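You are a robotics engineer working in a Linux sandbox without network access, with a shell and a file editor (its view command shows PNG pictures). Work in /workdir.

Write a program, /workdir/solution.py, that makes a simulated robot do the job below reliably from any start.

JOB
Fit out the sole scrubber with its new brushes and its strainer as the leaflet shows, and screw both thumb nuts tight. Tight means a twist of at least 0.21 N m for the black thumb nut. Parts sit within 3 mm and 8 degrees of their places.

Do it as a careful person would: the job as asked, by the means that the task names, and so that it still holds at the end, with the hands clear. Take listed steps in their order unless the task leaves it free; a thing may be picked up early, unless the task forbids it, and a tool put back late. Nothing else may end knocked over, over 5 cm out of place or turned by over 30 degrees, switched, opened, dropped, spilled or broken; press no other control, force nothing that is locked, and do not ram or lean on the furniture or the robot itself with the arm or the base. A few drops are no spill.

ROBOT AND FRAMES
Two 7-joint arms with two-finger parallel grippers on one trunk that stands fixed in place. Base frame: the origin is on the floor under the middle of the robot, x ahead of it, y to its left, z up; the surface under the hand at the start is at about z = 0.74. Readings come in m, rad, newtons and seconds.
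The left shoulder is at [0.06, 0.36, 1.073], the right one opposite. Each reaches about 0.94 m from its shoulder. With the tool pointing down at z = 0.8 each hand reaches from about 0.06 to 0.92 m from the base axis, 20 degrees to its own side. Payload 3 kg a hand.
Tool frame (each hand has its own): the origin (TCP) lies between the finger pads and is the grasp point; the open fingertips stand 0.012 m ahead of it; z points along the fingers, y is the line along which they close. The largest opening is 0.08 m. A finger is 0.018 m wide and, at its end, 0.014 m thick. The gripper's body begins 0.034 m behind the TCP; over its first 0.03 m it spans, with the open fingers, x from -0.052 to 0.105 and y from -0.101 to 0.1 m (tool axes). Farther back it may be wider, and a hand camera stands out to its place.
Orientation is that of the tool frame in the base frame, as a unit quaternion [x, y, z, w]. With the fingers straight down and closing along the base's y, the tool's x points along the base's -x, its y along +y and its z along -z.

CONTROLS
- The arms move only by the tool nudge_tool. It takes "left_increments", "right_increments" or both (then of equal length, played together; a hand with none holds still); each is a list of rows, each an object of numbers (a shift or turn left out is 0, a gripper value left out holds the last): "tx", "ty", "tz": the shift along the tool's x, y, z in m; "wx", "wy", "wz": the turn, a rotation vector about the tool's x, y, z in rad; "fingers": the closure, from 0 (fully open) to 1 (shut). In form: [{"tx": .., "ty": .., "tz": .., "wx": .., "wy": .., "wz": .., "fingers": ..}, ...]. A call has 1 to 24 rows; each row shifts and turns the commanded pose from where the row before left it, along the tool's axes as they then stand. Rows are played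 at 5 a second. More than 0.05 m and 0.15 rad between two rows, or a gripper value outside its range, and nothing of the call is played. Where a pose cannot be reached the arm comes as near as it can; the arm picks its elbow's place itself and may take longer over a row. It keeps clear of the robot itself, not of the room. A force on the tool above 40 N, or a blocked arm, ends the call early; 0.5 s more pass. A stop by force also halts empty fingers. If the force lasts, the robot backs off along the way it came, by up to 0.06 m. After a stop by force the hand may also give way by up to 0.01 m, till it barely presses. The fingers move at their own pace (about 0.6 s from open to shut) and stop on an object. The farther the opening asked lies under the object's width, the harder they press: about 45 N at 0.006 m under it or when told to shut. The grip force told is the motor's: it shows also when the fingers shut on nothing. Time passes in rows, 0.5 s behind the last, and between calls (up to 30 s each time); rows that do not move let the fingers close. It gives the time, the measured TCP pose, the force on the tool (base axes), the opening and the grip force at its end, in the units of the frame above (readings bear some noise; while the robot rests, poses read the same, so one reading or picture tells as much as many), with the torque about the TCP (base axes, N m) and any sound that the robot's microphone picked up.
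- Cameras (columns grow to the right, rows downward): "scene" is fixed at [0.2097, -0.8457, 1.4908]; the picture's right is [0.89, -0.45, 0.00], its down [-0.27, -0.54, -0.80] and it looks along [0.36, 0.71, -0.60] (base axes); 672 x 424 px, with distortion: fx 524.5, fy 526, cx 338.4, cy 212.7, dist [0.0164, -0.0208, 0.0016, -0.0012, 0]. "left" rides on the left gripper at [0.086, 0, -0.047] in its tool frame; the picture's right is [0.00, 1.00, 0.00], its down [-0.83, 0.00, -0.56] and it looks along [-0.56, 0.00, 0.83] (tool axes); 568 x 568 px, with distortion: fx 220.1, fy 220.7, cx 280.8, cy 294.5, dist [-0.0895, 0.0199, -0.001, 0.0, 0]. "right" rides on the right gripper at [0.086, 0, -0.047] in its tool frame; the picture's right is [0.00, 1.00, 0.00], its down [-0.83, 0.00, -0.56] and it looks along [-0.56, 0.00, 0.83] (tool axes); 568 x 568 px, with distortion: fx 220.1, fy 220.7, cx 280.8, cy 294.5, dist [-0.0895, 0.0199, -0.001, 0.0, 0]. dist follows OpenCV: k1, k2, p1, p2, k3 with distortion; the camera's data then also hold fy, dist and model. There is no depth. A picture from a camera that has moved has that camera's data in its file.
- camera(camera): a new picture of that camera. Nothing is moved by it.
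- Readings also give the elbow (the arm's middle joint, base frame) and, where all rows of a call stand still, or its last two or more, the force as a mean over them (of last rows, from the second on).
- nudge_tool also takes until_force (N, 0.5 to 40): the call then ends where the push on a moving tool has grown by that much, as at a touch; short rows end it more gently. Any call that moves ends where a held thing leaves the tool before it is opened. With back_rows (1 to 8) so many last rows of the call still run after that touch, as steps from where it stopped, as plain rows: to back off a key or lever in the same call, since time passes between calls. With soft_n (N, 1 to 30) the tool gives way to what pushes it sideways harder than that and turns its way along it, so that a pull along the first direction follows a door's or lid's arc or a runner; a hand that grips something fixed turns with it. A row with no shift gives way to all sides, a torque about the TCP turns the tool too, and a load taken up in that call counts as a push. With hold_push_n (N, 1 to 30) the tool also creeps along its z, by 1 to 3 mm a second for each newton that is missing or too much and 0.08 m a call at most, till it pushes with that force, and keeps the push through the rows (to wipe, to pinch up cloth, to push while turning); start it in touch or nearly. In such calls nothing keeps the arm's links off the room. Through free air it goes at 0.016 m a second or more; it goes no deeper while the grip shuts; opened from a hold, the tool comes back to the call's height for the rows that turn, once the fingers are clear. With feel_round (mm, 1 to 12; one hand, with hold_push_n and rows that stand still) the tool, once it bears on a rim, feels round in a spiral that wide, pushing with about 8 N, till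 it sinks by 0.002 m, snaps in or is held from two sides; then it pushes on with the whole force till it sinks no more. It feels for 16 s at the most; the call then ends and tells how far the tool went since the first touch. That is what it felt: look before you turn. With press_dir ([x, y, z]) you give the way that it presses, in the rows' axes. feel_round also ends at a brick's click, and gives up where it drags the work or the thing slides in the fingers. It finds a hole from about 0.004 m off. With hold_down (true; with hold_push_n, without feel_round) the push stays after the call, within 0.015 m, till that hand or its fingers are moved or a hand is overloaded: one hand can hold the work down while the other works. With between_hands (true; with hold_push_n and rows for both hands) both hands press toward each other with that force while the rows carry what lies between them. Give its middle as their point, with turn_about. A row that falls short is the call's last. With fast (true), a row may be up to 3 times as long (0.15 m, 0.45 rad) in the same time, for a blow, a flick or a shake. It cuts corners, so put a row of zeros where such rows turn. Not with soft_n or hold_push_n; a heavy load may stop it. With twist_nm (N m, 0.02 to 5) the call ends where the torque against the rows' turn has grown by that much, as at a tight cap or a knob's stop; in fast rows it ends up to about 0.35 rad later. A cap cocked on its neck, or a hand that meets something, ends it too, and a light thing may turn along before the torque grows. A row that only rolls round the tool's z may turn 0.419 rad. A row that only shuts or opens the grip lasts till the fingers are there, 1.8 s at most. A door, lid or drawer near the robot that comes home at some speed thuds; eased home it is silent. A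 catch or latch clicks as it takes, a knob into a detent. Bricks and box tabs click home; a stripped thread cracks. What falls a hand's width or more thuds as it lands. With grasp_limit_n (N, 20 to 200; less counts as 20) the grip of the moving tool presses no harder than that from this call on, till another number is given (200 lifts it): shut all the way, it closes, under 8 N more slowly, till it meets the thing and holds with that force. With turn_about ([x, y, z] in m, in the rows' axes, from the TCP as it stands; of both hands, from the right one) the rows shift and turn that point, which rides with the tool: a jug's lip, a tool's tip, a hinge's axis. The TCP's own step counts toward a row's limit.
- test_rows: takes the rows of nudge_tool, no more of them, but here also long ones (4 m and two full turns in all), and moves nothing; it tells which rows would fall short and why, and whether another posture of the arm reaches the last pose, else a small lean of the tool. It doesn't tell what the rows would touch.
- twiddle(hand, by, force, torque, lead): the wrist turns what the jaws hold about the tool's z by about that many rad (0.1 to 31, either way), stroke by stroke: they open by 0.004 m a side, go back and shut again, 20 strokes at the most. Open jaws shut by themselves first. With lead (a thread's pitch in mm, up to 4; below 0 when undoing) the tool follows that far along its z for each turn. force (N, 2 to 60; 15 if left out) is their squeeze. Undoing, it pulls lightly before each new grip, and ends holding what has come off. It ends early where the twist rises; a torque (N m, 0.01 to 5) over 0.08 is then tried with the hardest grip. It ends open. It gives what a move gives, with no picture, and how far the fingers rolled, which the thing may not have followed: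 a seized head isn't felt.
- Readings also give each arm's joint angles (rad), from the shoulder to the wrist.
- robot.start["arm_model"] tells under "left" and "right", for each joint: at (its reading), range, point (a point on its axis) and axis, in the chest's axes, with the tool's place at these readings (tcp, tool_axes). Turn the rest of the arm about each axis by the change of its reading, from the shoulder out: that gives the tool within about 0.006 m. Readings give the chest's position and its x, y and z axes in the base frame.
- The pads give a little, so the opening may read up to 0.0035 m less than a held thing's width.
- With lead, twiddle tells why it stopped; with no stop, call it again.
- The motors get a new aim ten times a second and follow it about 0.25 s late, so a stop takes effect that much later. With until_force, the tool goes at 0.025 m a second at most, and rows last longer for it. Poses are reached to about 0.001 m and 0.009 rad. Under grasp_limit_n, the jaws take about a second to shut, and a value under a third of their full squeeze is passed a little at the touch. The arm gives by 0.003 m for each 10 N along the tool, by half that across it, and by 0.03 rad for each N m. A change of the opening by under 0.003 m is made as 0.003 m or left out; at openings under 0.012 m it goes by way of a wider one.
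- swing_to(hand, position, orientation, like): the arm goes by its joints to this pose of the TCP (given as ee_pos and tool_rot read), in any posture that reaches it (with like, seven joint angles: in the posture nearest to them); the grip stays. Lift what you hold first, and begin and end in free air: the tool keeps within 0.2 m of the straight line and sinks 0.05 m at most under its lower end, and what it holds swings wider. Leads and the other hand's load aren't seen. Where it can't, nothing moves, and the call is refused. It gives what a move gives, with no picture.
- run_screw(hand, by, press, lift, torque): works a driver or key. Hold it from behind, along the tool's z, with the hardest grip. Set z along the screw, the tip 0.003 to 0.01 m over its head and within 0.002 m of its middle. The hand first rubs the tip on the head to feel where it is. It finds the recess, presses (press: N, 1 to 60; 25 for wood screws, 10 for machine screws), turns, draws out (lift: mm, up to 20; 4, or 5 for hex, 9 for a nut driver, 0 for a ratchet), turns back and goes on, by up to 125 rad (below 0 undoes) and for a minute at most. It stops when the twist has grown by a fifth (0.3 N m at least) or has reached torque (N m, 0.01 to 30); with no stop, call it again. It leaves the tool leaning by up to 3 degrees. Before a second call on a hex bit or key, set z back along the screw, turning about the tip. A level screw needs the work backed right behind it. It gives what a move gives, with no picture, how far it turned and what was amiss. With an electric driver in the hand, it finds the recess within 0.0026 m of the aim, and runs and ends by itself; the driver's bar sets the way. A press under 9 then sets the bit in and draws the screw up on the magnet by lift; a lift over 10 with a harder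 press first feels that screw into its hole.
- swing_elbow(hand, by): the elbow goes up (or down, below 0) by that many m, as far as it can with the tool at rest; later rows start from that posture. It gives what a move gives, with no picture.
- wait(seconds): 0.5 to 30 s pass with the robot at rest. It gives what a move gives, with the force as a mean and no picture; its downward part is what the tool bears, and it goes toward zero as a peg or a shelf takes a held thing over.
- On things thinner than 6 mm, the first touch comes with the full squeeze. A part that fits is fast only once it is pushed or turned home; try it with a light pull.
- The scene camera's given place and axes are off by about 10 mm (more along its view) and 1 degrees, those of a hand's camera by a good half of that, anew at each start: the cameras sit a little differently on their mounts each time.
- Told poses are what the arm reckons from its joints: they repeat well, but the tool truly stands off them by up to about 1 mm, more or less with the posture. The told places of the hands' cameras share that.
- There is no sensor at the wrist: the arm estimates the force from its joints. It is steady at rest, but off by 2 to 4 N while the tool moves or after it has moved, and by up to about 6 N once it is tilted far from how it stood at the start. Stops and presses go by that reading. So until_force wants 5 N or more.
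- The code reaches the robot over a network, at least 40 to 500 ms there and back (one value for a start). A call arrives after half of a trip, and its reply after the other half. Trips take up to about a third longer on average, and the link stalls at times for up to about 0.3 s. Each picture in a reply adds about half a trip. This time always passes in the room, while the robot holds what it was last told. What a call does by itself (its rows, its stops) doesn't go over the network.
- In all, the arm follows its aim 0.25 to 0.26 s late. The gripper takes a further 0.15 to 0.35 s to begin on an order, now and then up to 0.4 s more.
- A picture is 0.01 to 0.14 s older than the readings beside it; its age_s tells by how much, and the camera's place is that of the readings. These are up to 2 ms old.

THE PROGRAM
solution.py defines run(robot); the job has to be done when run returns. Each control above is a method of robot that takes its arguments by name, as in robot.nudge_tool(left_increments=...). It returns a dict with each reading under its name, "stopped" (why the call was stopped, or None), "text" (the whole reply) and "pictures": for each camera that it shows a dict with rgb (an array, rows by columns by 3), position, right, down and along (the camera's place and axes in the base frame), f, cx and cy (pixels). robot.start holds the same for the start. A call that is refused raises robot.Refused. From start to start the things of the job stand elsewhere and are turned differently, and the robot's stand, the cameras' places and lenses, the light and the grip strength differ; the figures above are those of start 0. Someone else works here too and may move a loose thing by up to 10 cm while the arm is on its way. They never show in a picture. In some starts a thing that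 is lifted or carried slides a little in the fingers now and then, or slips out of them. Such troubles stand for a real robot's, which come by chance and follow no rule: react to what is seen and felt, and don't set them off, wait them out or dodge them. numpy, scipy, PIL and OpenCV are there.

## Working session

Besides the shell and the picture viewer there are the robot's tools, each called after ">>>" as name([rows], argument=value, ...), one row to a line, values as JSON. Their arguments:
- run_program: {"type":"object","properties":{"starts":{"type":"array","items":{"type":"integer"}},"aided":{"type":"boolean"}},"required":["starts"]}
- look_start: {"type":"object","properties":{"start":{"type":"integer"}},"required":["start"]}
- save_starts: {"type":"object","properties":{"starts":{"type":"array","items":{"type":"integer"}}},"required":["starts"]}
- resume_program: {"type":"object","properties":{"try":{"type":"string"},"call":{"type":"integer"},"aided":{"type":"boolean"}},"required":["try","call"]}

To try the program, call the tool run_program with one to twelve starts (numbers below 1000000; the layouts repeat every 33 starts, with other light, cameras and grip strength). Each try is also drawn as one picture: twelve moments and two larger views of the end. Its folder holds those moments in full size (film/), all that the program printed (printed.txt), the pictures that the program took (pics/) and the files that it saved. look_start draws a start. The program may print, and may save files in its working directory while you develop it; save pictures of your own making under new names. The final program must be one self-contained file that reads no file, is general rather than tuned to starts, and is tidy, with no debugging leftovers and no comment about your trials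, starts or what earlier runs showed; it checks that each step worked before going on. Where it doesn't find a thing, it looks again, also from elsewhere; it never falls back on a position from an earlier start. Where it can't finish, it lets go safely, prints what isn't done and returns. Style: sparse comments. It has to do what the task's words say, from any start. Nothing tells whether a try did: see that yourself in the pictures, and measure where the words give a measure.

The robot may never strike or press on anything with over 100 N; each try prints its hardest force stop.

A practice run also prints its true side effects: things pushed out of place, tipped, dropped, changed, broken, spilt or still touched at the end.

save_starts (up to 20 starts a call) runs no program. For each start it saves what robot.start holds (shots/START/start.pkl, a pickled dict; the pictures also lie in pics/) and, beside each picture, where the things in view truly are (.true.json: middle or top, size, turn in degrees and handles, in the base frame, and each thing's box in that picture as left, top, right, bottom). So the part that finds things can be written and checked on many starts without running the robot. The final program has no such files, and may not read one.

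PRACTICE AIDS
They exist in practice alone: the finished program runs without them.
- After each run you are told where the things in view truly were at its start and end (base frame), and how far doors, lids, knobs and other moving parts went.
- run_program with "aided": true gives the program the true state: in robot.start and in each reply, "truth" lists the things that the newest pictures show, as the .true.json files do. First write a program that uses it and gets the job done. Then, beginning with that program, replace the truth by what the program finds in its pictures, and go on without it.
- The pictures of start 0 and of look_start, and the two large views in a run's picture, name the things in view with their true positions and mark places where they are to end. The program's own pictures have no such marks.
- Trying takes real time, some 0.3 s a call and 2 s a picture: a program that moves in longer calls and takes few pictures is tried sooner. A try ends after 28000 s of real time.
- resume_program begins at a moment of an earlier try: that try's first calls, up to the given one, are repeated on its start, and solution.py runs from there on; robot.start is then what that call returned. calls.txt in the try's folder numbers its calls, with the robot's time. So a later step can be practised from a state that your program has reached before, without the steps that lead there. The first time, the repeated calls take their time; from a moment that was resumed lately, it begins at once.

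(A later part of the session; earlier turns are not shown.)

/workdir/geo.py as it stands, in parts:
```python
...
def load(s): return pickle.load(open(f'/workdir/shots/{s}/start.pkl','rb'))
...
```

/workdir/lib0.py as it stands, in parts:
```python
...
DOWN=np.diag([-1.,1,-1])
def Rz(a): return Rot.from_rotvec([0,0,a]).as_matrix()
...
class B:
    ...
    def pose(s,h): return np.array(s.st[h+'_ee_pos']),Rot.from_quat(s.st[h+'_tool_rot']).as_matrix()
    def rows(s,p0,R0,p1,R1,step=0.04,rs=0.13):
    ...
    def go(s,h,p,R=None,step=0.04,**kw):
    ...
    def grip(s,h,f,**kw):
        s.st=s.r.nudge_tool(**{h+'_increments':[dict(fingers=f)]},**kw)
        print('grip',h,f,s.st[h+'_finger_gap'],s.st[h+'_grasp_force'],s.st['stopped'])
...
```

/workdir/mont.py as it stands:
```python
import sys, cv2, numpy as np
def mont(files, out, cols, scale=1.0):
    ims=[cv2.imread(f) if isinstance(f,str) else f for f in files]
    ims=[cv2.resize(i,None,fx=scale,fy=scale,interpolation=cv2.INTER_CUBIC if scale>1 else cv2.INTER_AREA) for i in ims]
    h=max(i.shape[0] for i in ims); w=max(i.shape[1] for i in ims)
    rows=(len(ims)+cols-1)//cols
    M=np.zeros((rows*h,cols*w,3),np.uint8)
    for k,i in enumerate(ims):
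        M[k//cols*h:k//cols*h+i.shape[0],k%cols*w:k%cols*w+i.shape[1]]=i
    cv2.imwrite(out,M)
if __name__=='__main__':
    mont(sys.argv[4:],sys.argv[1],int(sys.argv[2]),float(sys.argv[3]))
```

View /workdir/v/a.png

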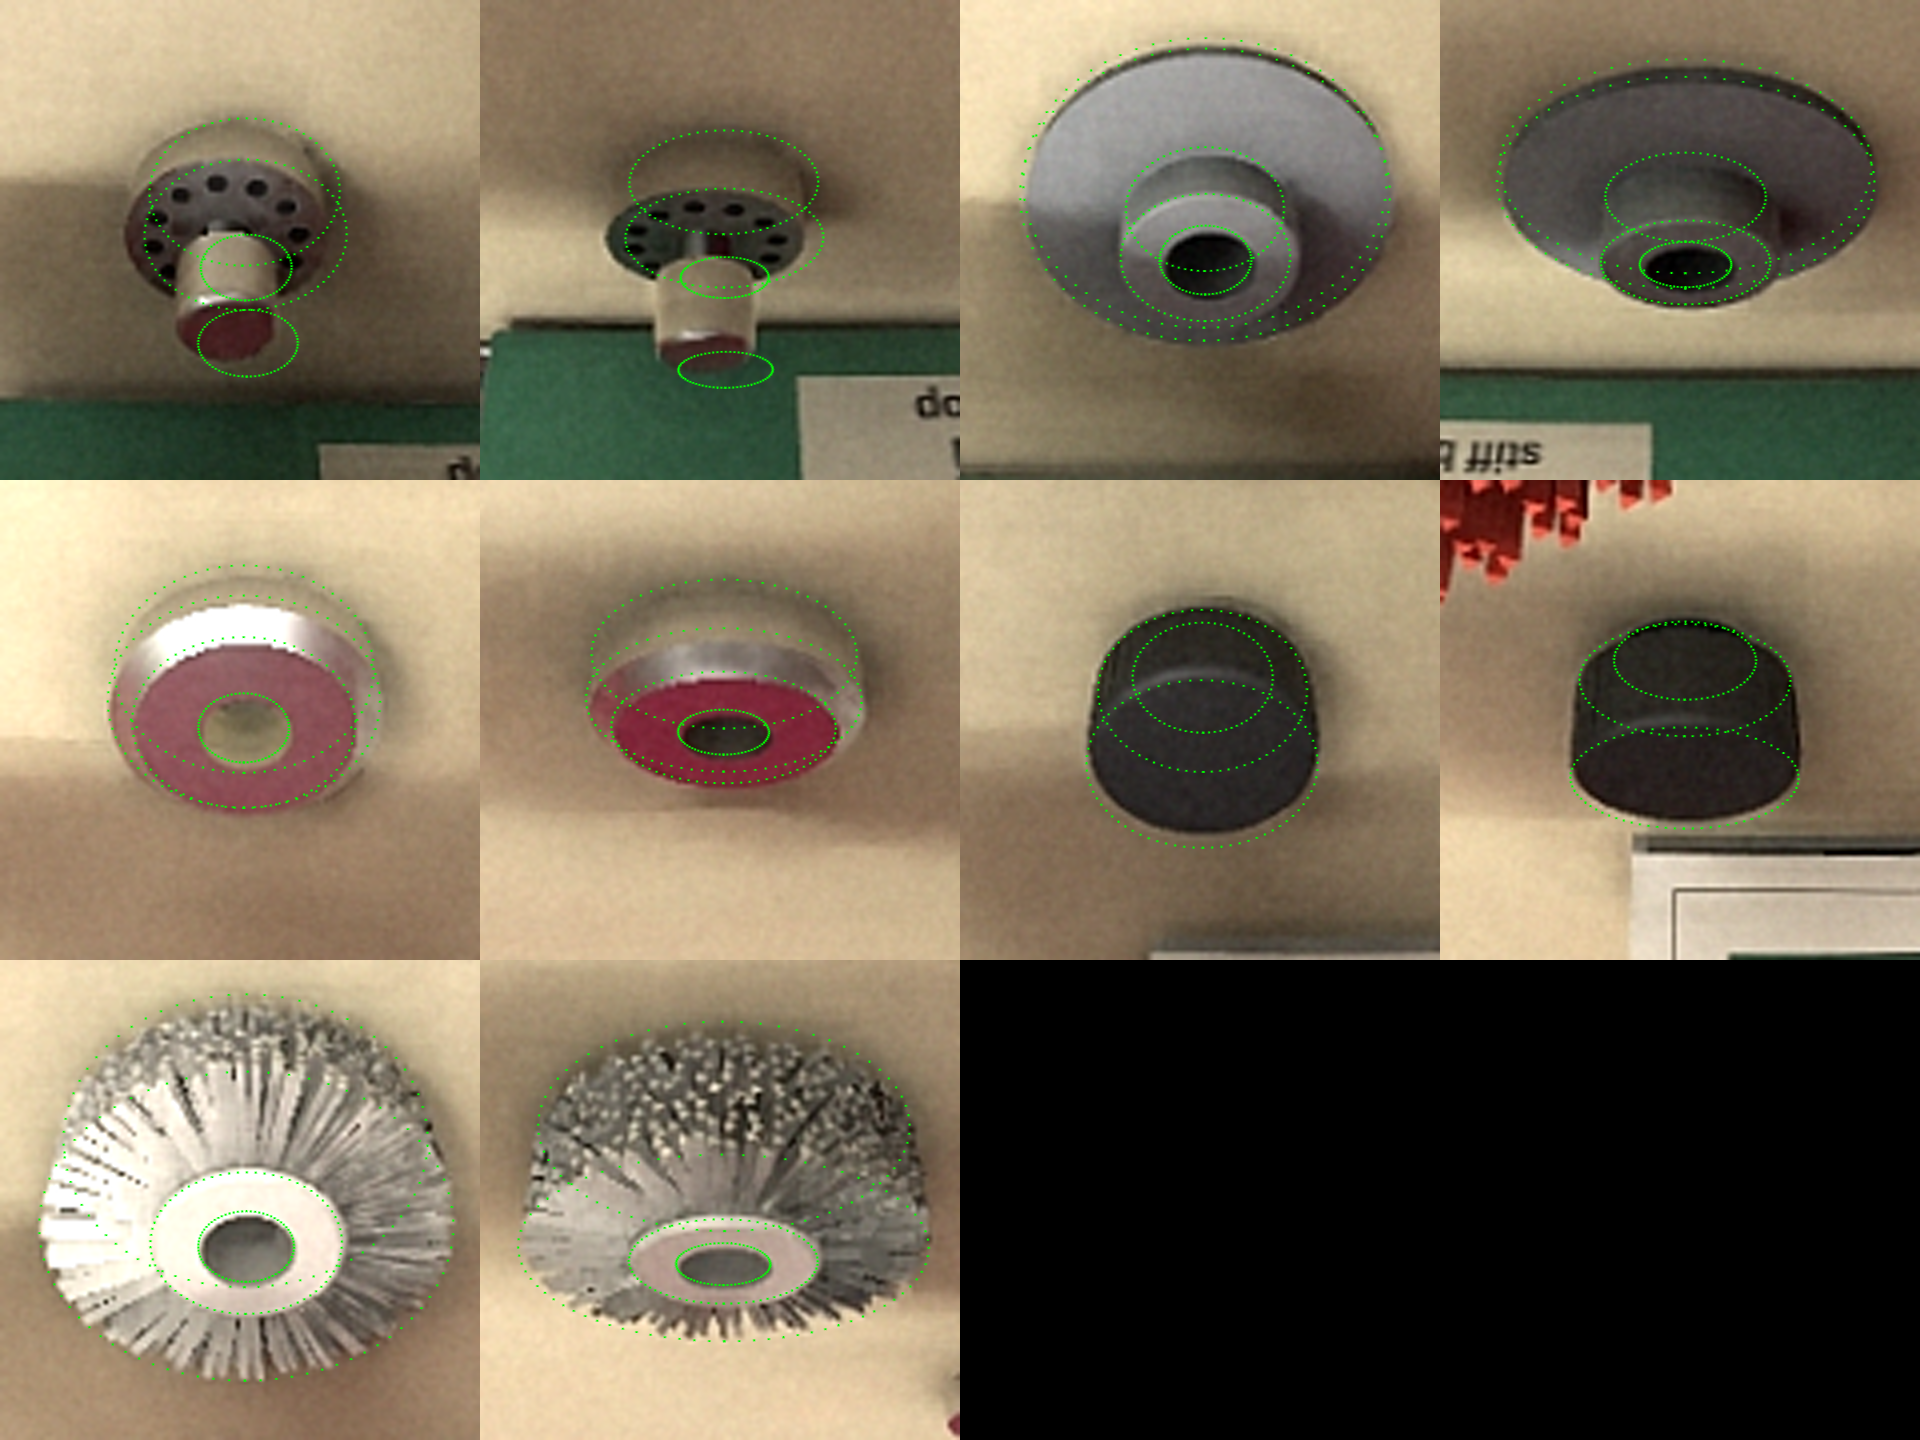

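```bash
cd /workdir && cat lib0.py > solution.py; cat >> solution.py <<'E'
def run(robot):
    b=B(robot)
    h='right'
    def info(tag):
        s=b.st
        print('  ',tag,s[h+'_ee_pos'],s[h+'_contact_force'],s[h+'_wrist_torque'],s[h+'_finger_gap'],s[h+'_grasp_force'],s['stopped'],{k:v for k,v in s.items() if not k.startswith(('left','right','chest')) and k not in('text','pictures','truth','stopped')})
    def shot(name):
        r=b.r.camera(camera=h); q=r['pictures'][h]; q['tcp'],q['R']=b.pose(h); q['gap']=b.st[h+'_finger_gap']
        pickle.dump(q,open(name+'.pkl','wb'))
    def wait(t=0.5):
        b.st=b.r.wait(seconds=t); info('wait')
    def turn(R):
        p,R0=b.pose(h)
        y0=np.arctan2(-R0[1,0],-R0[0,0]); y0+=2*np.pi*(y0<-2.2)
        y1=np.arctan2(-R[1,0],-R[0,0]); y1+=2*np.pi*(y1<-2.2)
        if abs(y1-y0)>2: b.go(h,p,Rz((y0+y1)/2)@DOWN)
    def pick(name,x,y,z,yaw,w):
        R=Rz(yaw)@DOWN
        p,_=b.pose(h); b.go(h,[p[0],p[1],0.97]); turn(R)
        b.go(h,[x,y,0.97],R); b.grip(h,max(0,1-(w+0.02)/0.08)); b.go(h,[x,y,z+0.03],R); b.go(h,[x,y,z],R,step=0.01); info('down')
        b.grip(h,1.0); info('grip'); shot(name+'_grip')
        b.go(h,[x,y,0.97],R); info('up'); shot(name+'_up')
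    def put(name,x,y,z0,z1,yaw,w):
        R=Rz(yaw)@DOWN; turn(R)
        b.go(h,[x,y,0.97],R); b.go(h,[x,y,z0],R); wait(); shot(name+'_over')
        b.go(h,[x,y,z1],R,step=0.004,until_force=8); info('in'); wait(); shot(name+'_in')
        if name.startswith('nut'): return
        b.grip(h,max(0,1-(w+0.012)/0.08)); info('open'); print(b.st['text'][-300:])
        b.go(h,[x,y,0.96],R); shot(name+'_done')
    O=np.array([0.6156,-0.1499])
    pick('strainer',0.4875,-0.231,0.7640,0,0.014); put('strainer',O[0]-0.058,O[1],0.82,0.80,0,0.014)
    pick('strip',0.7035,-0.377,0.767,np.radians(35),0.03); put('strip',O[0]+0.02,O[1]-0.025,0.825,0.80,0,0.03) if False else None
    x,y=O[0]+0.02,O[1]-0.025
    b.go(h,[0.7035,-0.377,0.769],Rz(np.radians(35))@DOWN); b.grip(h,0.4)
    sx,sy=O[0]+0.02,O[1]-0.082
    for name,x,y,z,yaw,w,zb in [('disc',0.468,-0.0778,0.7565,0,0.026,0),('black',0.4405,-0.474,0.754,0,0.057,14),('spacer1',0.7435,-0.169,0.754,np.pi,0.024,34),('blue',0.5945,-0.399,0.754,0,0.057,48),('spacer2',0.8065,-0.184,0.754,np.pi,0.024,68),('white',0.6655,-0.538,0.754,0,0.057,82),('flange',0.7725,-0.464,0.7535,0,0.04,102),('nut',0.807,-0.338,0.757,0,0.032,114)]:
        pick(name,x,y,z,yaw,w)
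        put(name,sx,sy,0.918+z-0.74+0.005,max(0.889,0.7895+zb/1000+z-0.74-0.002),0,w)
    for k in range(3):
        b.st=robot.twiddle(hand=h,by=25,force=30,torque=0.3,lead=1.25); info('twiddle'); print(b.st['text'])
    b.go(h,[sx,sy,0.97]); shot('end')
E
```

```text
(no output)
```

>>> run_program(starts=[1])

```text
start 1: the program ran to its end; ended at 466 s after 188 calls; force stops 0; side effects: none; picture: runs/005_start1/film.png
truly, at the start (base frame, m): splash disc middle [0.684, 0.032, 0.747], turned 176.0 degrees; black brush ring middle [0.473, 0.153, 0.75], turned 92.0 degrees; orange spacer middle [0.785, -0.076, 0.747], turned 8.0 degrees; blue brush ring middle [0.512, 0.029, 0.75], turned -40.0 degrees; orange spacer middle [0.631, 0.284, 0.747], turned -126.0 degrees; white brush ring middle [0.658, 0.133, 0.75], turned 54.0 degrees; clamp flange middle [0.773, 0.328, 0.746], turned 12.0 degrees; red strip brush middle [0.792, 0.03, 0.757], turned -165.0 degrees; splash disc middle [0.467, -0.078, 0.747], turned 175.0 degrees; black brush ring middle [0.44, -0.474, 0.75], turned 145.0 degrees; orange spacer middle [0.743, -0.169, 0.747], turned -65.0 degrees; blue brush ring middle [0.594, -0.399, 0.75], turned 143.0 degrees; orange spacer middle [0.806, -0.184, 0.747], turned -96.0 degrees; white brush ring middle [0.665, -0.538, 0.75], turned -52.0 degrees; clamp flange middle [0.772, -0.464, 0.746], turned 1.0 degrees; red strip brush middle [0.703, -0.377, 0.757], turned 125.0 degrees
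truly, at the end (base frame, m): splash disc middle [0.684, 0.032, 0.747], turned 176.0 degrees; black brush ring middle [0.473, 0.153, 0.75], turned 92.0 degrees; orange spacer middle [0.785, -0.076, 0.747], turned 8.0 degrees; blue brush ring middle [0.512, 0.029, 0.75], turned -40.0 degrees; orange spacer middle [0.631, 0.284, 0.747], turned -126.0 degrees; white brush ring middle [0.658, 0.133, 0.75], turned 54.0 degrees; clamp flange middle [0.773, 0.328, 0.746], turned 12.0 degrees; red strip brush middle [0.792, 0.03, 0.757], turned -165.0 degrees; splash disc middle [0.635, -0.231, 0.797], turned 179.0 degrees; black brush ring middle [0.635, -0.232, 0.814], turned 146.0 degrees; orange spacer middle [0.636, -0.232, 0.831], turned 115.0 degrees; blue brush ring middle [0.635, -0.232, 0.848], turned 143.0 degrees; orange spacer middle [0.635, -0.232, 0.865], turned 82.0 degrees; white brush ring middle [0.635, -0.232, 0.882], turned -46.0 degrees; clamp flange middle [0.635, -0.232, 0.898], turned 1.0 degrees; red strip brush middle [0.704, -0.378, 0.757], turned 126.0 degrees
.08]
right_finger_gap: 0.047
right_grasp_force: 0.1
right_joint angles: [0.375, 0.314, -0.157, 2.059, 0.049, 0.775, 1.766]
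right_elbow: [0.2278, -0.3081, 1.3479]
chest position: [-0.0002, 0.0001, 1.073]
chest axes: [[1.0, 0.0, 0.0], [0.0, 1.0, 0.0], [0.0, 0.0, 1.0]]
fingers rolled: 17.279
strokes: 7
   twiddle [0.6353, -0.2318, 0.9211] [1.3, 0.6, 1.1] [0.01, 0.09, 0.05] 0.0473 0.0 None {'time_s': 417.7, 'fingers rolled': 15.708, 'strokes': 6}
time_s: 417.7
left_ee_pos: [0.5685, 0.2157, 1.1641]
left_tool_rot: [0.0, 1.0, 0.0, 0.0]
left_contact_force: [-0.8, 0.3, 0.4]
left_mean force: [-0.72, 0.26, 0.45]
left_wrist_torque: [-0.09, 0.09, 0.18]
left_finger_gap: 0.0799
left_grasp_force: 0.0
left_joint angles: [0.162, -0.106, 0.108, 1.951, 0.012, 1.297, 0.269]
left_elbow: [0.1059, 0.343, 1.396]
right_ee_pos: [0.6353, -0.2318, 0.9211]
right_tool_rot: [0.714, 0.7, -0.007, -0.001]
right_contact_force: [1.3, 0.6, 1.1]
right_mean force: [1.18, 0.79, 1.07]
right_wrist_torque: [0.01, 0.09, 0.05]
right_finger_gap: 0.0473
right_grasp_force: 0.0
right_joint angles: [0.368, 0.323, -0.154, 2.051, 0.061, 0.785, 1.772]
right_elbow: [0.2301, -0.3079, 1.347]
chest position: [-0.0002, 0.0001, 1.073]
chest axes: [[1.0, 0.0, 0.0], [0.0, 1.0, 0.0], [0.0, 0.0, 1.0]]
fingers rolled: 15.708
strokes: 6
   twiddle [0.6353, -0.2318, 0.9199] [1.1, -0.1, 0.4] [-0.01, 0.04, -0.09] 0.0467 0.1 the twist at the wrist rose to the torque asked for {'time_s': 463.9, 'fingers rolled': 6.353, 'strokes': 5}
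time_s: 463.9
left_ee_pos: [0.5685, 0.2157, 1.1641]
left_tool_rot: [0.0, 1.0, 0.0, 0.0]
left_contact_force: [-0.4, 1.3, -0.4]
left_mean force: [-0.42, 1.29, -0.39]
left_wrist_torque: [-0.15, 0.01, 0.24]
left_finger_gap: 0.0799
left_grasp_force: 0.0
left_joint angles: [0.162, -0.106, 0.108, 1.951, 0.012, 1.297, 0.269]
left_elbow: [0.1059, 0.343, 1.396]
right_ee_pos: [0.6353, -0.2318, 0.9199]
right_tool_rot: [-0.546, 0.838, -0.005, -0.011]
right_contact_force: [1.1, -0.1, 0.4]
right_mean force: [1.04, -0.21, 0.44]
right_wrist_torque: [-0.01, 0.04, -0.09]
right_finger_gap: 0.0467
right_grasp_force: 0.1
right_joint angles: [0.012, 0.33, 0.218, 2.049, -0.124, 0.792, -0.848]
right_elbow: [0.2381, -0.3401, 1.3461]
chest position: [-0.0002, 0.0001, 1.073]
chest axes: [[1.0, 0.0, 0.0], [0.0, 1.0, 0.0], [0.0, 0.0, 1.0]]
fingers rolled: 6.353
strokes: 5
stopped: the twist at the wrist rose to the torque asked for
go right [ 0.6356 -0.2319  0.97  ] err [ 0.1 -0.4  0.1] [0. 0. 0.] F [1.2, 0.7, 0.5] t 465.2 []
```

```bash
cd /workdir && grep -v "^go\|^left\|^right\|^chest\|^time" runs/005_start1/printed.txt | grep -v "wait\|down\|^grip" | cut -c1-200 | head -120; grep -n -A32 "twiddle" runs/005_start1/printed.txt | head -36 | grep -v left
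```

```text
   grip [0.487, -0.2316, 0.7642] [0.2, 1.5, 0.9] [-0.28, -0.07, -0.03] 0.013 23.3 None {'time_s': 9.9}
   up [0.4877, -0.2304, 0.9697] [1.1, 2.2, -0.3] [-0.29, 0.1, 0.02] 0.013 23.3 None {'time_s': 12.6}
STOP stopped in row 6 (right hand): the force on the tool changed by as much as was asked; the commanded pose now lies on the row's line, as far along as the tool got
   in [0.5582, -0.1492, 0.804] [2.1, 1.6, 0.4] [-0.38, 0.32, 0.11] 0.013 23.3 stopped in row 6 (right hand): the force on the tool changed by as much as was asked; the commanded pose now lies on the r
   open [0.5583, -0.1493, 0.804] [2.2, 1.6, 0.4] [-0.39, 0.33, 0.12] 0.0259 0.0 None {'time_s': 24.3}
ight_grasp_force: 0.0
   grip [0.7031, -0.377, 0.7668] [0.7, 1.4, -0.5] [-0.3, 0.07, -0.04] 0.0292 23.0 None {'time_s': 37.2}
   up [0.7023, -0.3766, 0.9701] [1.4, 0.3, -0.1] [-0.24, 0.07, -0.03] 0.0292 23.6 None {'time_s': 39.9}
   grip [0.4678, -0.0781, 0.7555] [1.3, 1.2, 0.5] [-0.08, 0.27, 0.04] 0.0246 23.2 None {'time_s': 56.6}
   up [0.4694, -0.0779, 0.9697] [1.1, 0.6, -0.7] [-0.15, 0.05, 0.0] 0.0246 23.1 None {'time_s': 59.3}
   in [0.6354, -0.2312, 0.8887] [1.3, 0.7, 0.8] [-0.18, 0.12, 0.01] 0.0243 23.3 None {'time_s': 68.7}
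   open [0.6354, -0.2313, 0.8883] [1.1, 0.4, 1.1] [-0.19, 0.09, 0.0] 0.0383 0.1 None {'time_s': 72.2}
   grip [0.4413, -0.4744, 0.7533] [1.1, 0.8, 1.5] [-0.26, 0.18, -0.07] 0.0564 23.0 None {'time_s': 85.0}
   up [0.4393, -0.4737, 0.9697] [1.8, 0.3, -0.2] [-0.1, 0.23, -0.14] 0.0564 22.8 None {'time_s': 87.7}
   in [0.6359, -0.2317, 0.8892] [1.2, 2.2, 0.2] [-0.32, -0.07, 0.09] 0.0564 23.1 None {'time_s': 98.4}
   open [0.6358, -0.2317, 0.8893] [1.2, 2.1, 0.9] [-0.37, 0.01, 0.18] 0.0694 0.0 None {'time_s': 102.0}
ight_grasp_force: 0.0
   grip [0.7439, -0.1688, 0.7546] [0.0, 1.2, 1.4] [-0.18, 0.12, 0.13] 0.0227 23.1 None {'time_s': 120.3}
   up [0.7424, -0.17, 0.9693] [0.3, 2.6, -0.2] [-0.42, 0.08, 0.04] 0.0227 23.0 None {'time_s': 123.2}
   in [0.6353, -0.2316, 0.8893] [0.8, 0.4, 0.4] [-0.19, 0.07, 0.14] 0.0227 23.3 None {'time_s': 138.3}
   open [0.6353, -0.2316, 0.8895] [0.8, 0.4, 0.5] [-0.18, 0.07, 0.15] 0.0359 0.0 None {'time_s': 141.9}
   grip [0.5942, -0.3994, 0.7538] [0.6, 0.4, -0.5] [-0.23, 0.14, 0.12] 0.0564 23.5 None {'time_s': 154.2}
   up [0.5952, -0.4003, 0.9692] [0.9, 0.4, -0.3] [-0.54, 0.05, -0.04] 0.0564 22.7 None {'time_s': 156.9}
   in [0.6354, -0.2318, 0.8888] [1.8, 0.8, 0.1] [-0.25, 0.04, -0.07] 0.0564 22.9 None {'time_s': 166.4}
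   open [0.6355, -0.2318, 0.8891] [1.8, 0.9, 0.4] [-0.26, 0.04, -0.08] 0.0694 0.1 None {'time_s': 170.0}
   grip [0.8064, -0.1845, 0.7537] [1.1, 0.6, 1.3] [-0.15, 0.07, 0.12] 0.0232 23.0 None {'time_s': 187.3}
   up [0.806, -0.1843, 0.9693] [-0.1, 1.2, -0.1] [-0.24, 0.07, 0.01] 0.0232 23.1 None {'time_s': 190.0}
   in [0.6351, -0.2313, 0.8886] [-0.8, -2.2, 2.0] [-0.15, 0.2, 0.06] 0.0232 23.0 None {'time_s': 204.7}
   open [0.6353, -0.2312, 0.8892] [0.9, -0.6, 0.7] [-0.08, 0.22, 0.03] 0.0362 0.1 None {'time_s': 208.2}

   grip [0.6661, -0.5368, 0.7535] [1.5, 0.7, 0.9] [-0.14, 0.1, -0.12] 0.0559 23.1 None {'time_s': 222.6}
   up [0.6655, -0.539, 0.9699] [-0.3, 0.9, -0.9] [-0.15, -0.05, -0.05] 0.0559 22.9 None {'time_s': 225.3}
   in [0.6369, -0.2318, 0.8896] [3.7, 1.8, 1.7] [-0.33, 0.01, 0.13] 0.0551 21.4 None {'time_s': 235.1}
   open [0.637, -0.2318, 0.8888] [0.1, 2.2, 1.1] [-0.31, 0.07, 0.06] 0.0691 0.0 None {'time_s': 239.0}

   grip [0.7717, -0.4639, 0.7527] [0.8, 1.2, 1.3] [-0.31, -0.07, -0.06] 0.0375 23.1 None {'time_s': 251.1}
   up [0.7728, -0.4647, 0.9699] [1.1, 0.8, -0.6] [-0.19, 0.19, -0.05] 0.0375 23.2 None {'time_s': 254.0}
   in [0.6355, -0.2317, 0.9042] [0.4, -0.6, 3.6] [-0.07, 0.1, 0.16] 0.0375 23.0 None {'time_s': 262.8}
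   open [0.6355, -0.2316, 0.9042] [0.8, -0.1, 3.6] [-0.04, 0.16, 0.0] 0.0516 0.0 None {'time_s': 266.2}
grasp_force: 0.0
   grip [0.8066, -0.3387, 0.7563] [0.8, -0.5, 0.9] [-0.01, 0.17, -0.03] 0.0305 23.2 None {'time_s': 278.1}
   up [0.8071, -0.339, 0.9694] [0.5, 1.1, 0.4] [-0.26, -0.02, -0.07] 0.0305 23.0 None {'time_s': 280.8}
STOP stopped in row 5 (right hand): the force on the tool changed by as much as was asked; the commanded pose now lies on the row's line, as far along as the tool got
   in [0.6364, -0.2318, 0.9277] [1.7, 0.7, 2.1] [-0.19, 0.09, 0.14] 0.03 23.2 stopped in row 5 (right hand): the force on the tool changed by as much as was asked; the commanded pose now lies on the r
   twiddle [0.6353, -0.2319, 0.924] [2.1, 0.8, 1.0] [-0.14, 0.24, 0.08] 0.047 0.1 None {'time_s': 355.1, 'fingers rolled': 17.279, 'strokes': 7}
fingers rolled: 17.279
strokes: 7
   twiddle [0.6353, -0.2318, 0.9211] [1.3, 0.6, 1.1] [0.01, 0.09, 0.05] 0.0473 0.0 None {'time_s': 417.7, 'fingers rolled': 15.708, 'strokes': 6}
fingers rolled: 15.708
strokes: 6
   twiddle [0.6353, -0.2318, 0.9199] [1.1, -0.1, 0.4] [-0.01, 0.04, -0.09] 0.0467 0.1 the twist at the wrist rose to the torque asked for {'time_s': 463.9, 'fingers rolled': 6.353, 'strokes': 5}
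fingers rolled: 6.353
strokes: 5
stopped: the twist at the wrist rose to the torque asked for
237:   twiddle [0.6353, -0.2319, 0.924] [2.1, 0.8, 1.0] [-0.14, 0.24, 0.08] 0.047 0.1 None {'time_s': 355.1, 'fingers rolled': 17.279, 'strokes': 7}
238-time_s: 355.1
248-right_ee_pos: [0.6353, -0.2319, 0.924]
249-right_tool_rot: [0.71, 0.705, -0.005, 0.005]
250-right_contact_force: [2.1, 0.8, 1.0]
251-right_mean force: [2.06, 0.72, 0.99]
252-right_wrist_torque: [-0.14, 0.24, 0.08]
253-right_finger_gap: 0.047
254-right_grasp_force: 0.1
255-right_joint angles: [0.375, 0.314, -0.157, 2.059, 0.049, 0.775, 1.766]
256-right_elbow: [0.2278, -0.3081, 1.3479]
257-chest position: [-0.0002, 0.0001, 1.073]
258-chest axes: [[1.0, 0.0, 0.0], [0.0, 1.0, 0.0], [0.0, 0.0, 1.0]]
259-fingers rolled: 17.279
260-strokes: 7
261:   twiddle [0.6353, -0.2318, 0.9211] [1.3, 0.6, 1.1] [0.01, 0.09, 0.05] 0.0473 0.0 None {'time_s': 417.7, 'fingers rolled': 15.708, 'strokes': 6}
262-time_s: 417.7
272-right_ee_pos: [0.6353, -0.2318, 0.9211]
```

View /workdir/runs/005_start1/film.png

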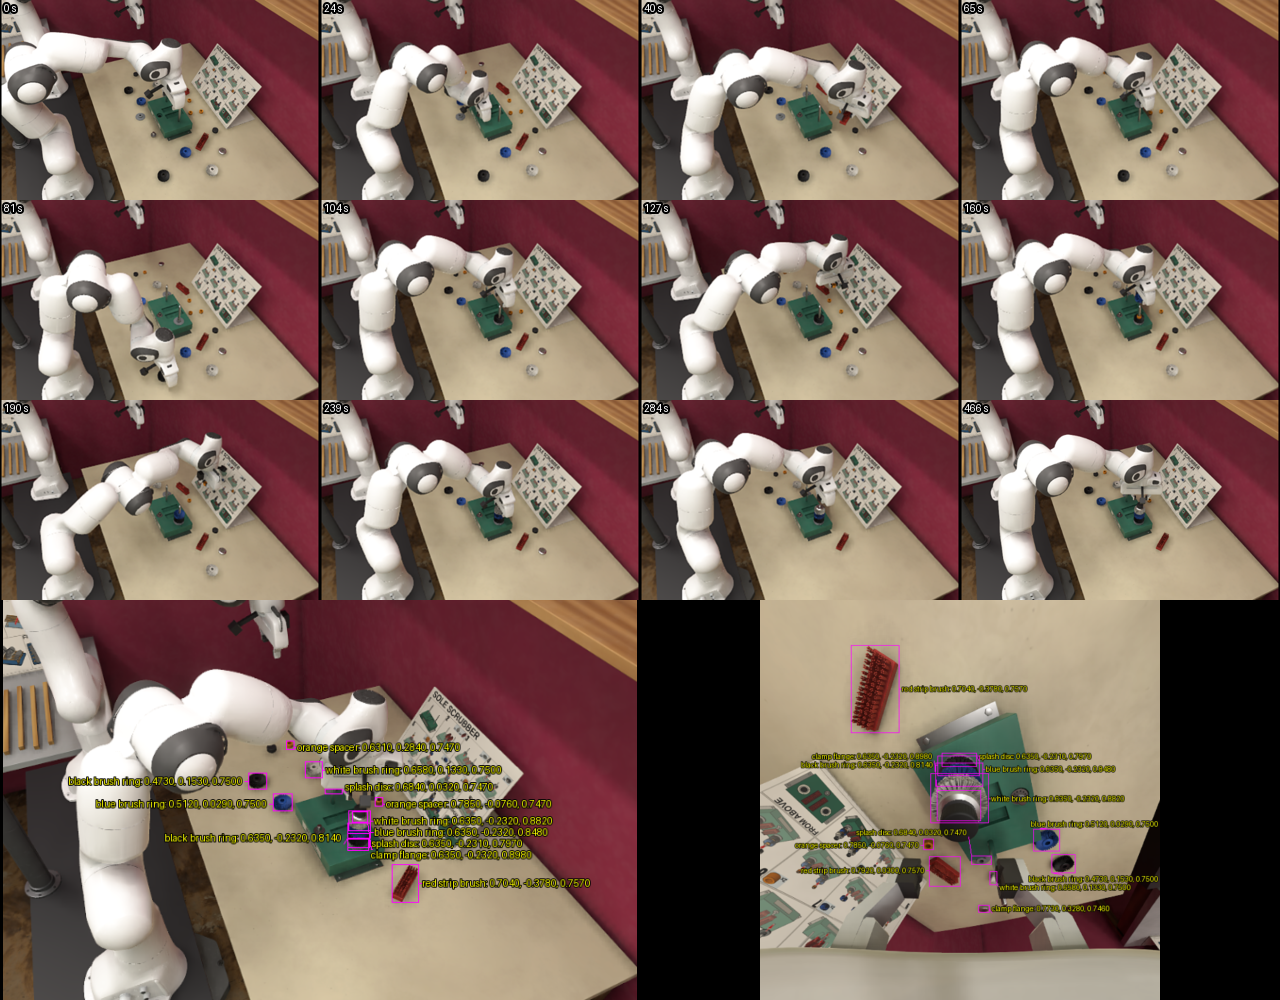

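```bash
cd /workdir && grep -i "sound\|thud\|click\|crack" runs/005_start1/printed.txt | head; python3 -c "
import pickle,cv2
from mont import mont
L=lambda n: pickle.load(open(f'runs/005_start1/{n}.pkl','rb'))['rgb'][:,:,::-1].copy()
ims=[]
for n in ['strainer','disc','spacer1','blue','flange','nut']:
    for k in ['grip','up','over','in','done']:
        try: ims.append(L(n+'_'+k)[220:480,135:435])
        except: ims.append(L('end')[220:480,135:435])
mont(ims,'v/a.png',5,1.25)
mont([L('strip_grip'),L('strip_up'),L('strainer_done')],'v/b.png',3,1.1)
"
```

```text
(no output)
```

View /workdir/v/a.png

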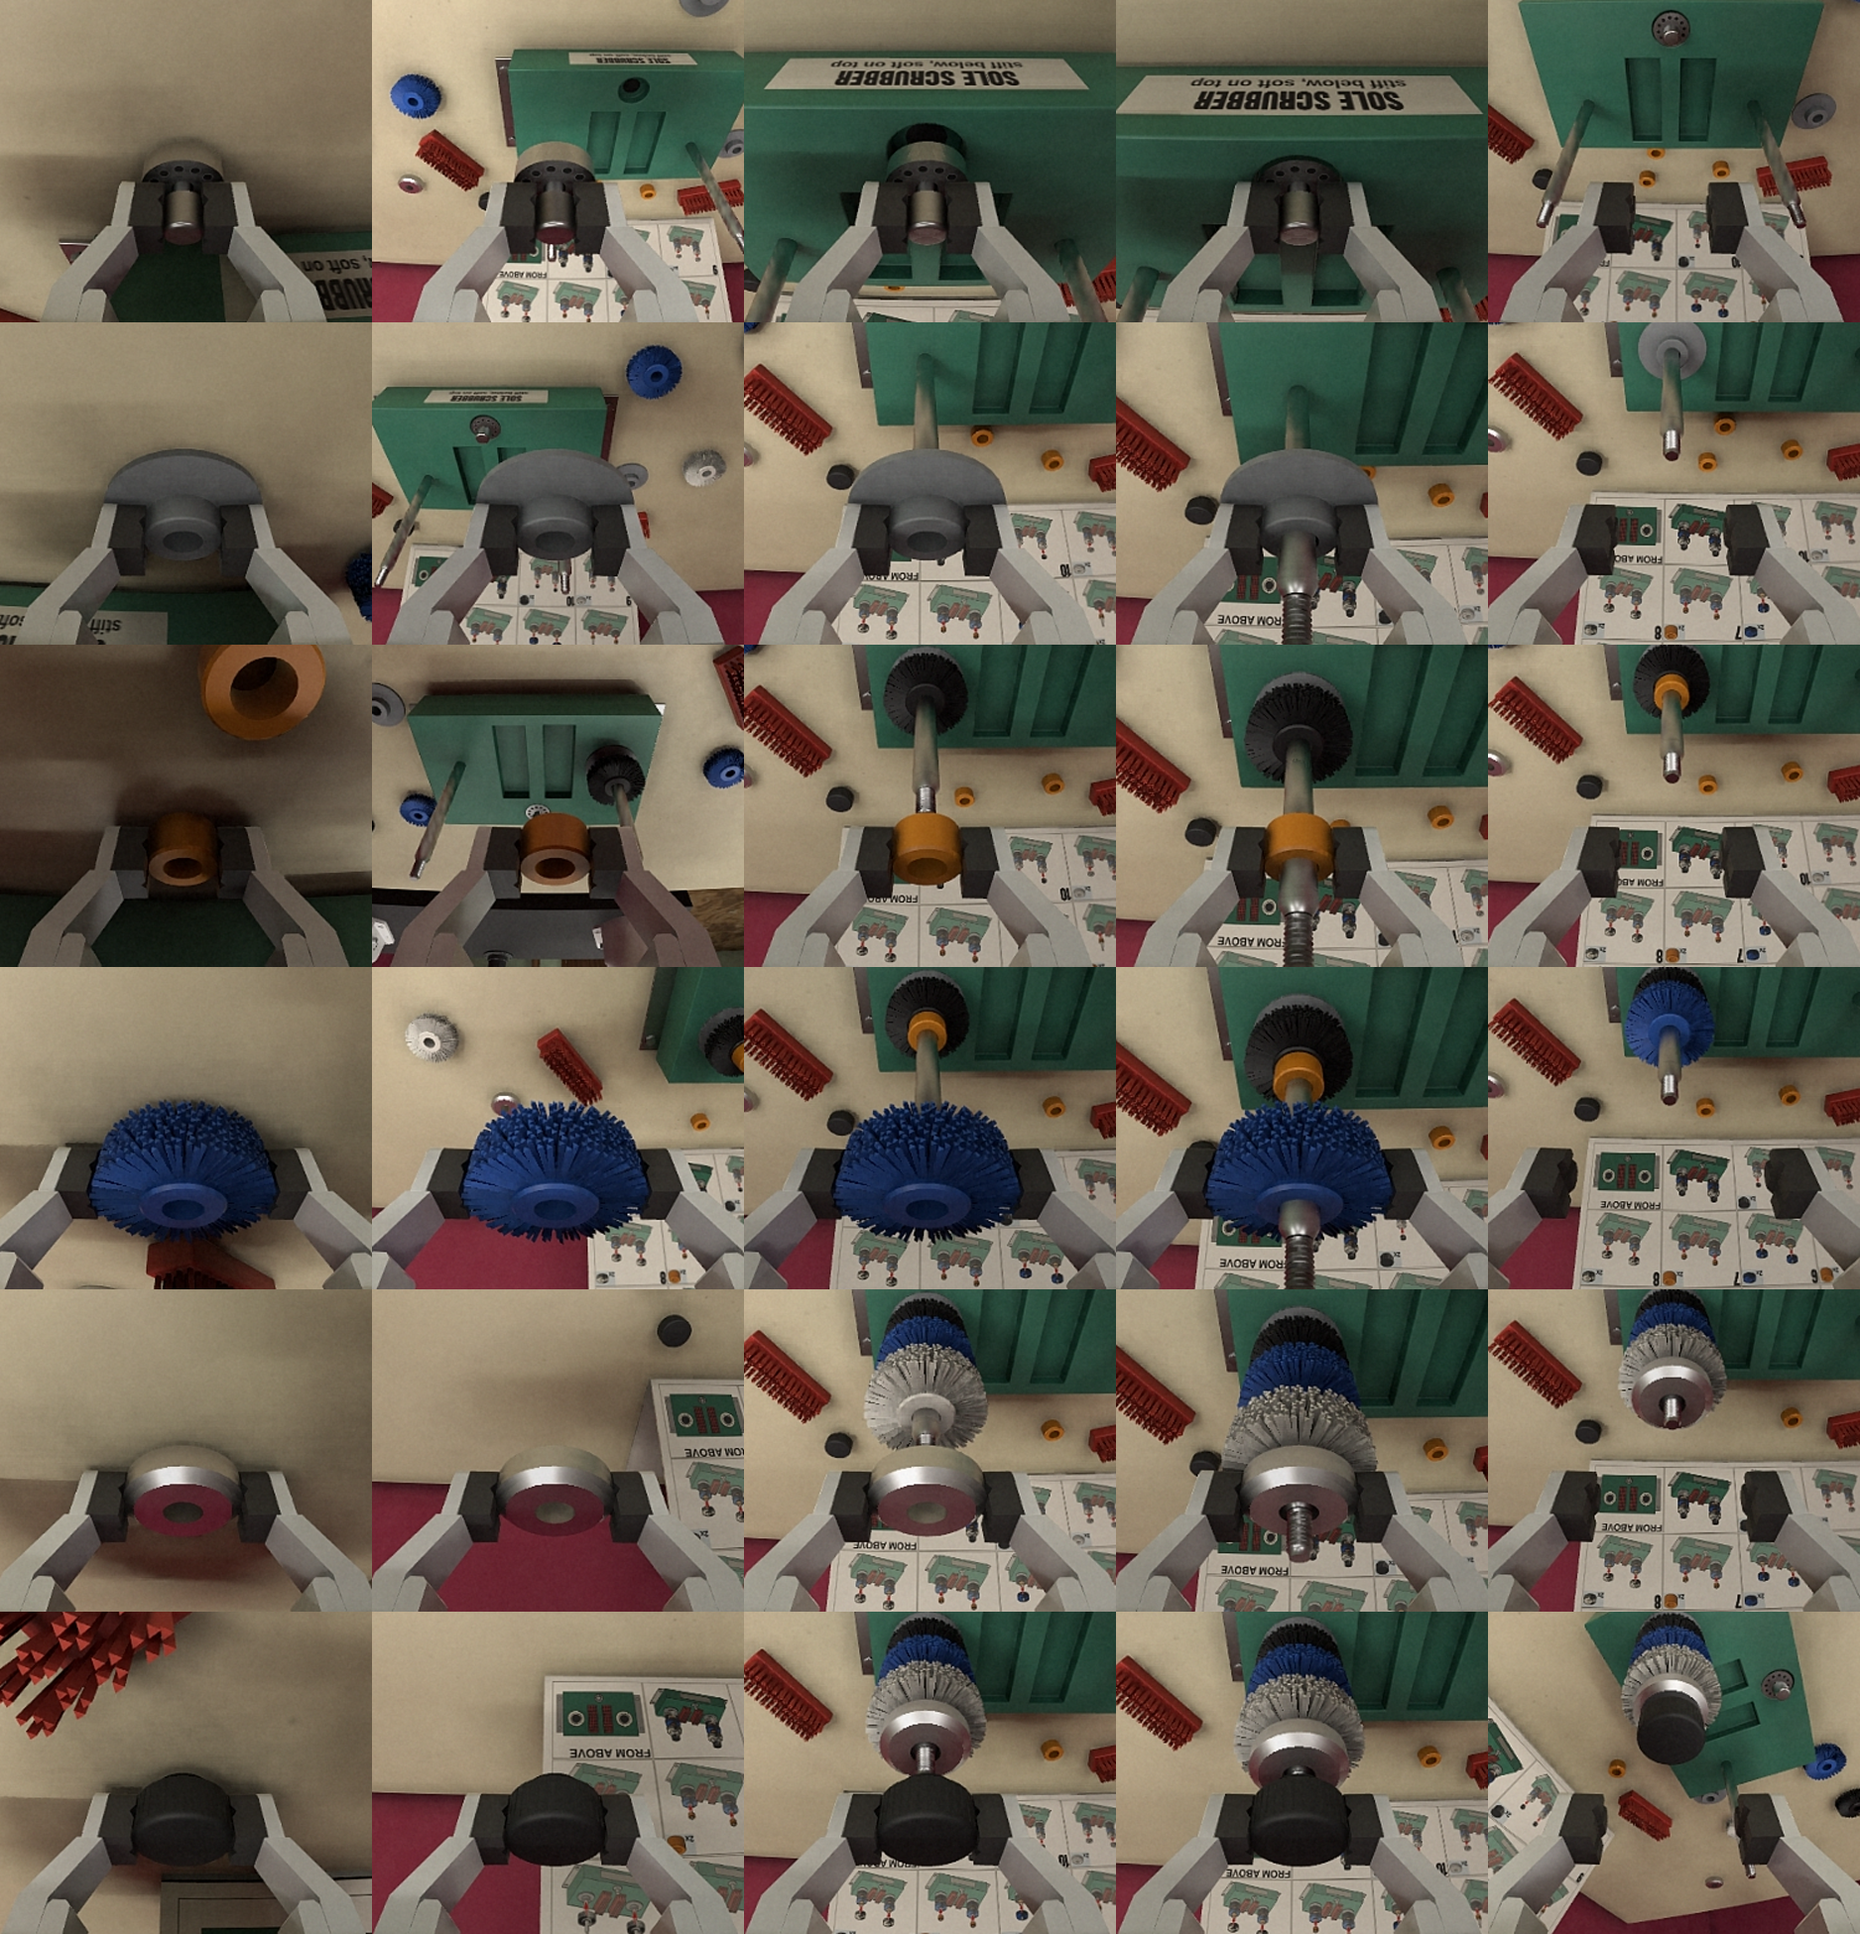

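View /workdir/v/b.png

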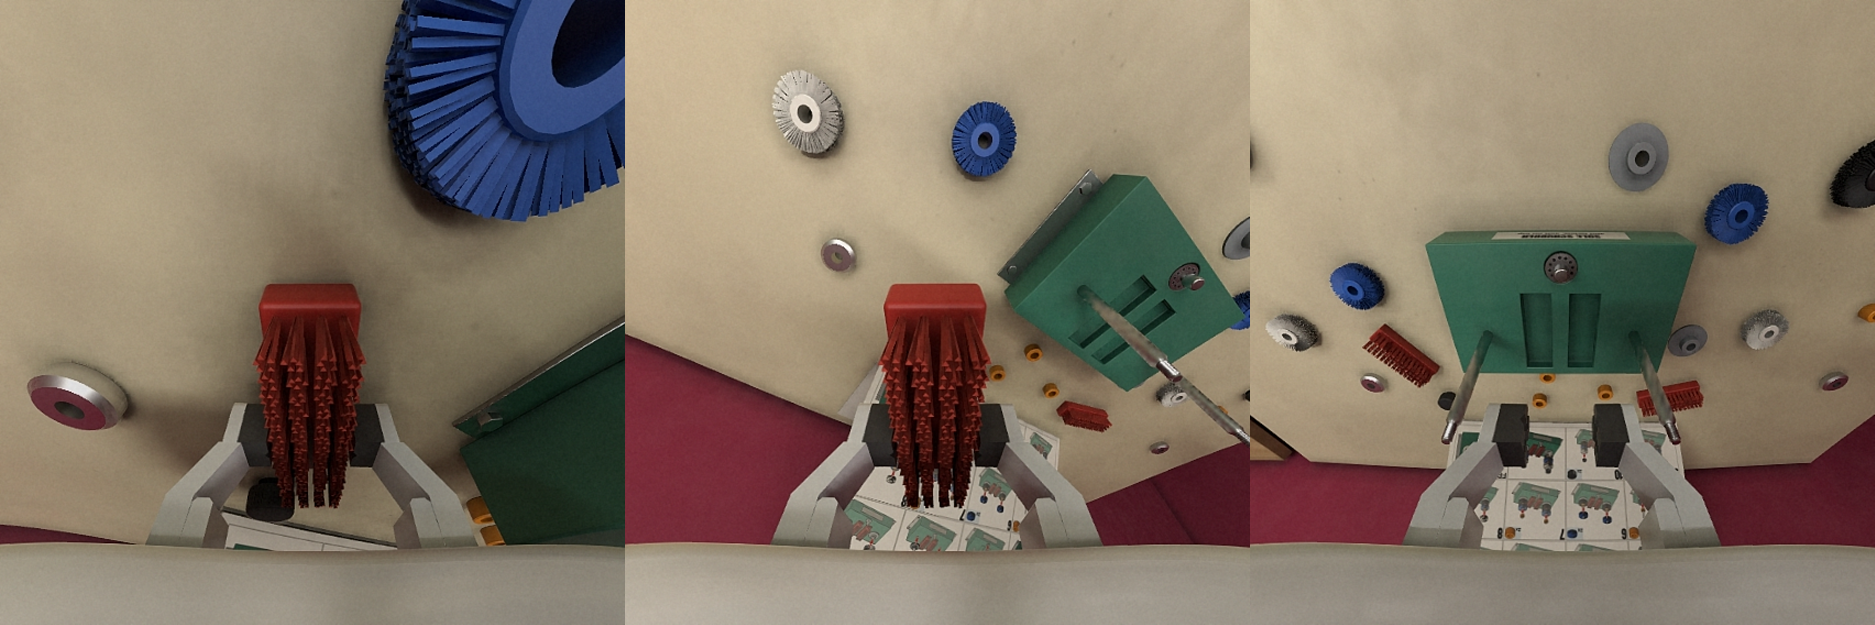

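```bash
cd /workdir && cat lib0.py > solution.py; cat >> solution.py <<'E'
def run(robot):
    b=B(robot)
    h='right'
    O=np.array([0.6156,-0.1499]); sx=O[0]+0.02
    r=robot.test_rows(right_increments=[dict(tx=-0.2),dict(tx=-0.2),dict(tz=0.2)]); print({k:v for k,v in r.items() if k!='pictures'})
    r=robot.test_rows(right_increments=[dict(tx=-0.1),dict(wz=1.0)]); print({k:v for k,v in r.items() if k!='pictures'})
    # command persistence
    p,R=b.pose(h); rng=np.random.default_rng(0)
    for i in range(14):
        if i<6: q=np.array([0.55,-0.25,1.0])+rng.uniform(-.08,.08,3)*[1,1,.3]; Q=Rz(rng.uniform(-.5,.5))@DOWN
        elif i<12: q=p+rng.uniform(-.001,.001,3); Q=Rz(rng.uniform(-.006,.006))@R
        else: q=p; Q=R
        b.st=robot.nudge_tool(right_increments=b.rows(p,R,q,Q)); d=q-p; p,R=q,Q
        o=[]
        for k in range(3):
            p2,R2=b.pose(h); o+=[np.round((p2-p)*1000,1),np.round(Rot.from_matrix(R2@R.T).as_rotvec()*1000)]
            if k<2: b.st=robot.wait(seconds=0.5)
        c=robot.camera(camera=h)['pictures'][h] if i%2==0 else None
        print(np.round(d*1000,1),*o, '' if c is None else (np.round(R2.T@(c['position']-p2)*1000,1),np.round(R2.T@c['along'],4),np.round(R2.T@c['right'],4)))
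    b.grip(h,0.6)
    for yaw in (0,np.pi):
        b.go(h,[0.55,O[1]-0.025,0.98],Rz(yaw/2)@DOWN); R=Rz(yaw)@DOWN
        b.go(h,[0.55,O[1]-0.025,0.98],R)
        for z in (0.879,0.87,0.855,0.835,0.812):
            b.go(h,[sx-0.07,O[1]-0.025,z],R)
            b.go(h,[sx-0.015,O[1]-0.025,z],R,step=0.003,until_force=5)
            p,_=b.pose(h); print('TOUCH',yaw,round(0.9175-z,4),round(sx-p[0],4),b.st[h+'_contact_force'])
            b.go(h,[sx-0.07,O[1]-0.025,z],R)
        b.go(h,[0.55,O[1]-0.025,0.98],R)
    b.go(h,[0.55,O[1]-0.025,0.98],Rz(1.5)@DOWN)
    b.go(h,[sx,O[1]-0.082,0.96],DOWN); b.go(h,[sx,O[1]-0.082,0.895],DOWN)
    b.go(h,[sx,O[1]-0.082,0.87],DOWN,step=0.002,until_force=5); print('PALM',b.pose(h)[0],b.st[h+'_contact_force'])
    b.go(h,[sx,O[1]-0.082,0.96],DOWN)
    b.go(h,[0.5,-0.3,0.96],DOWN); b.grip(h,1.0); b.go(h,[0.5,-0.3,0.76],DOWN)
    b.go(h,[0.5,-0.3,0.74],DOWN,step=0.002,until_force=5); print('TABLE',b.pose(h)[0],b.st[h+'_contact_force'])
    b.go(h,[0.5,-0.3,0.96],DOWN)
E
```

```text
(no output)
```

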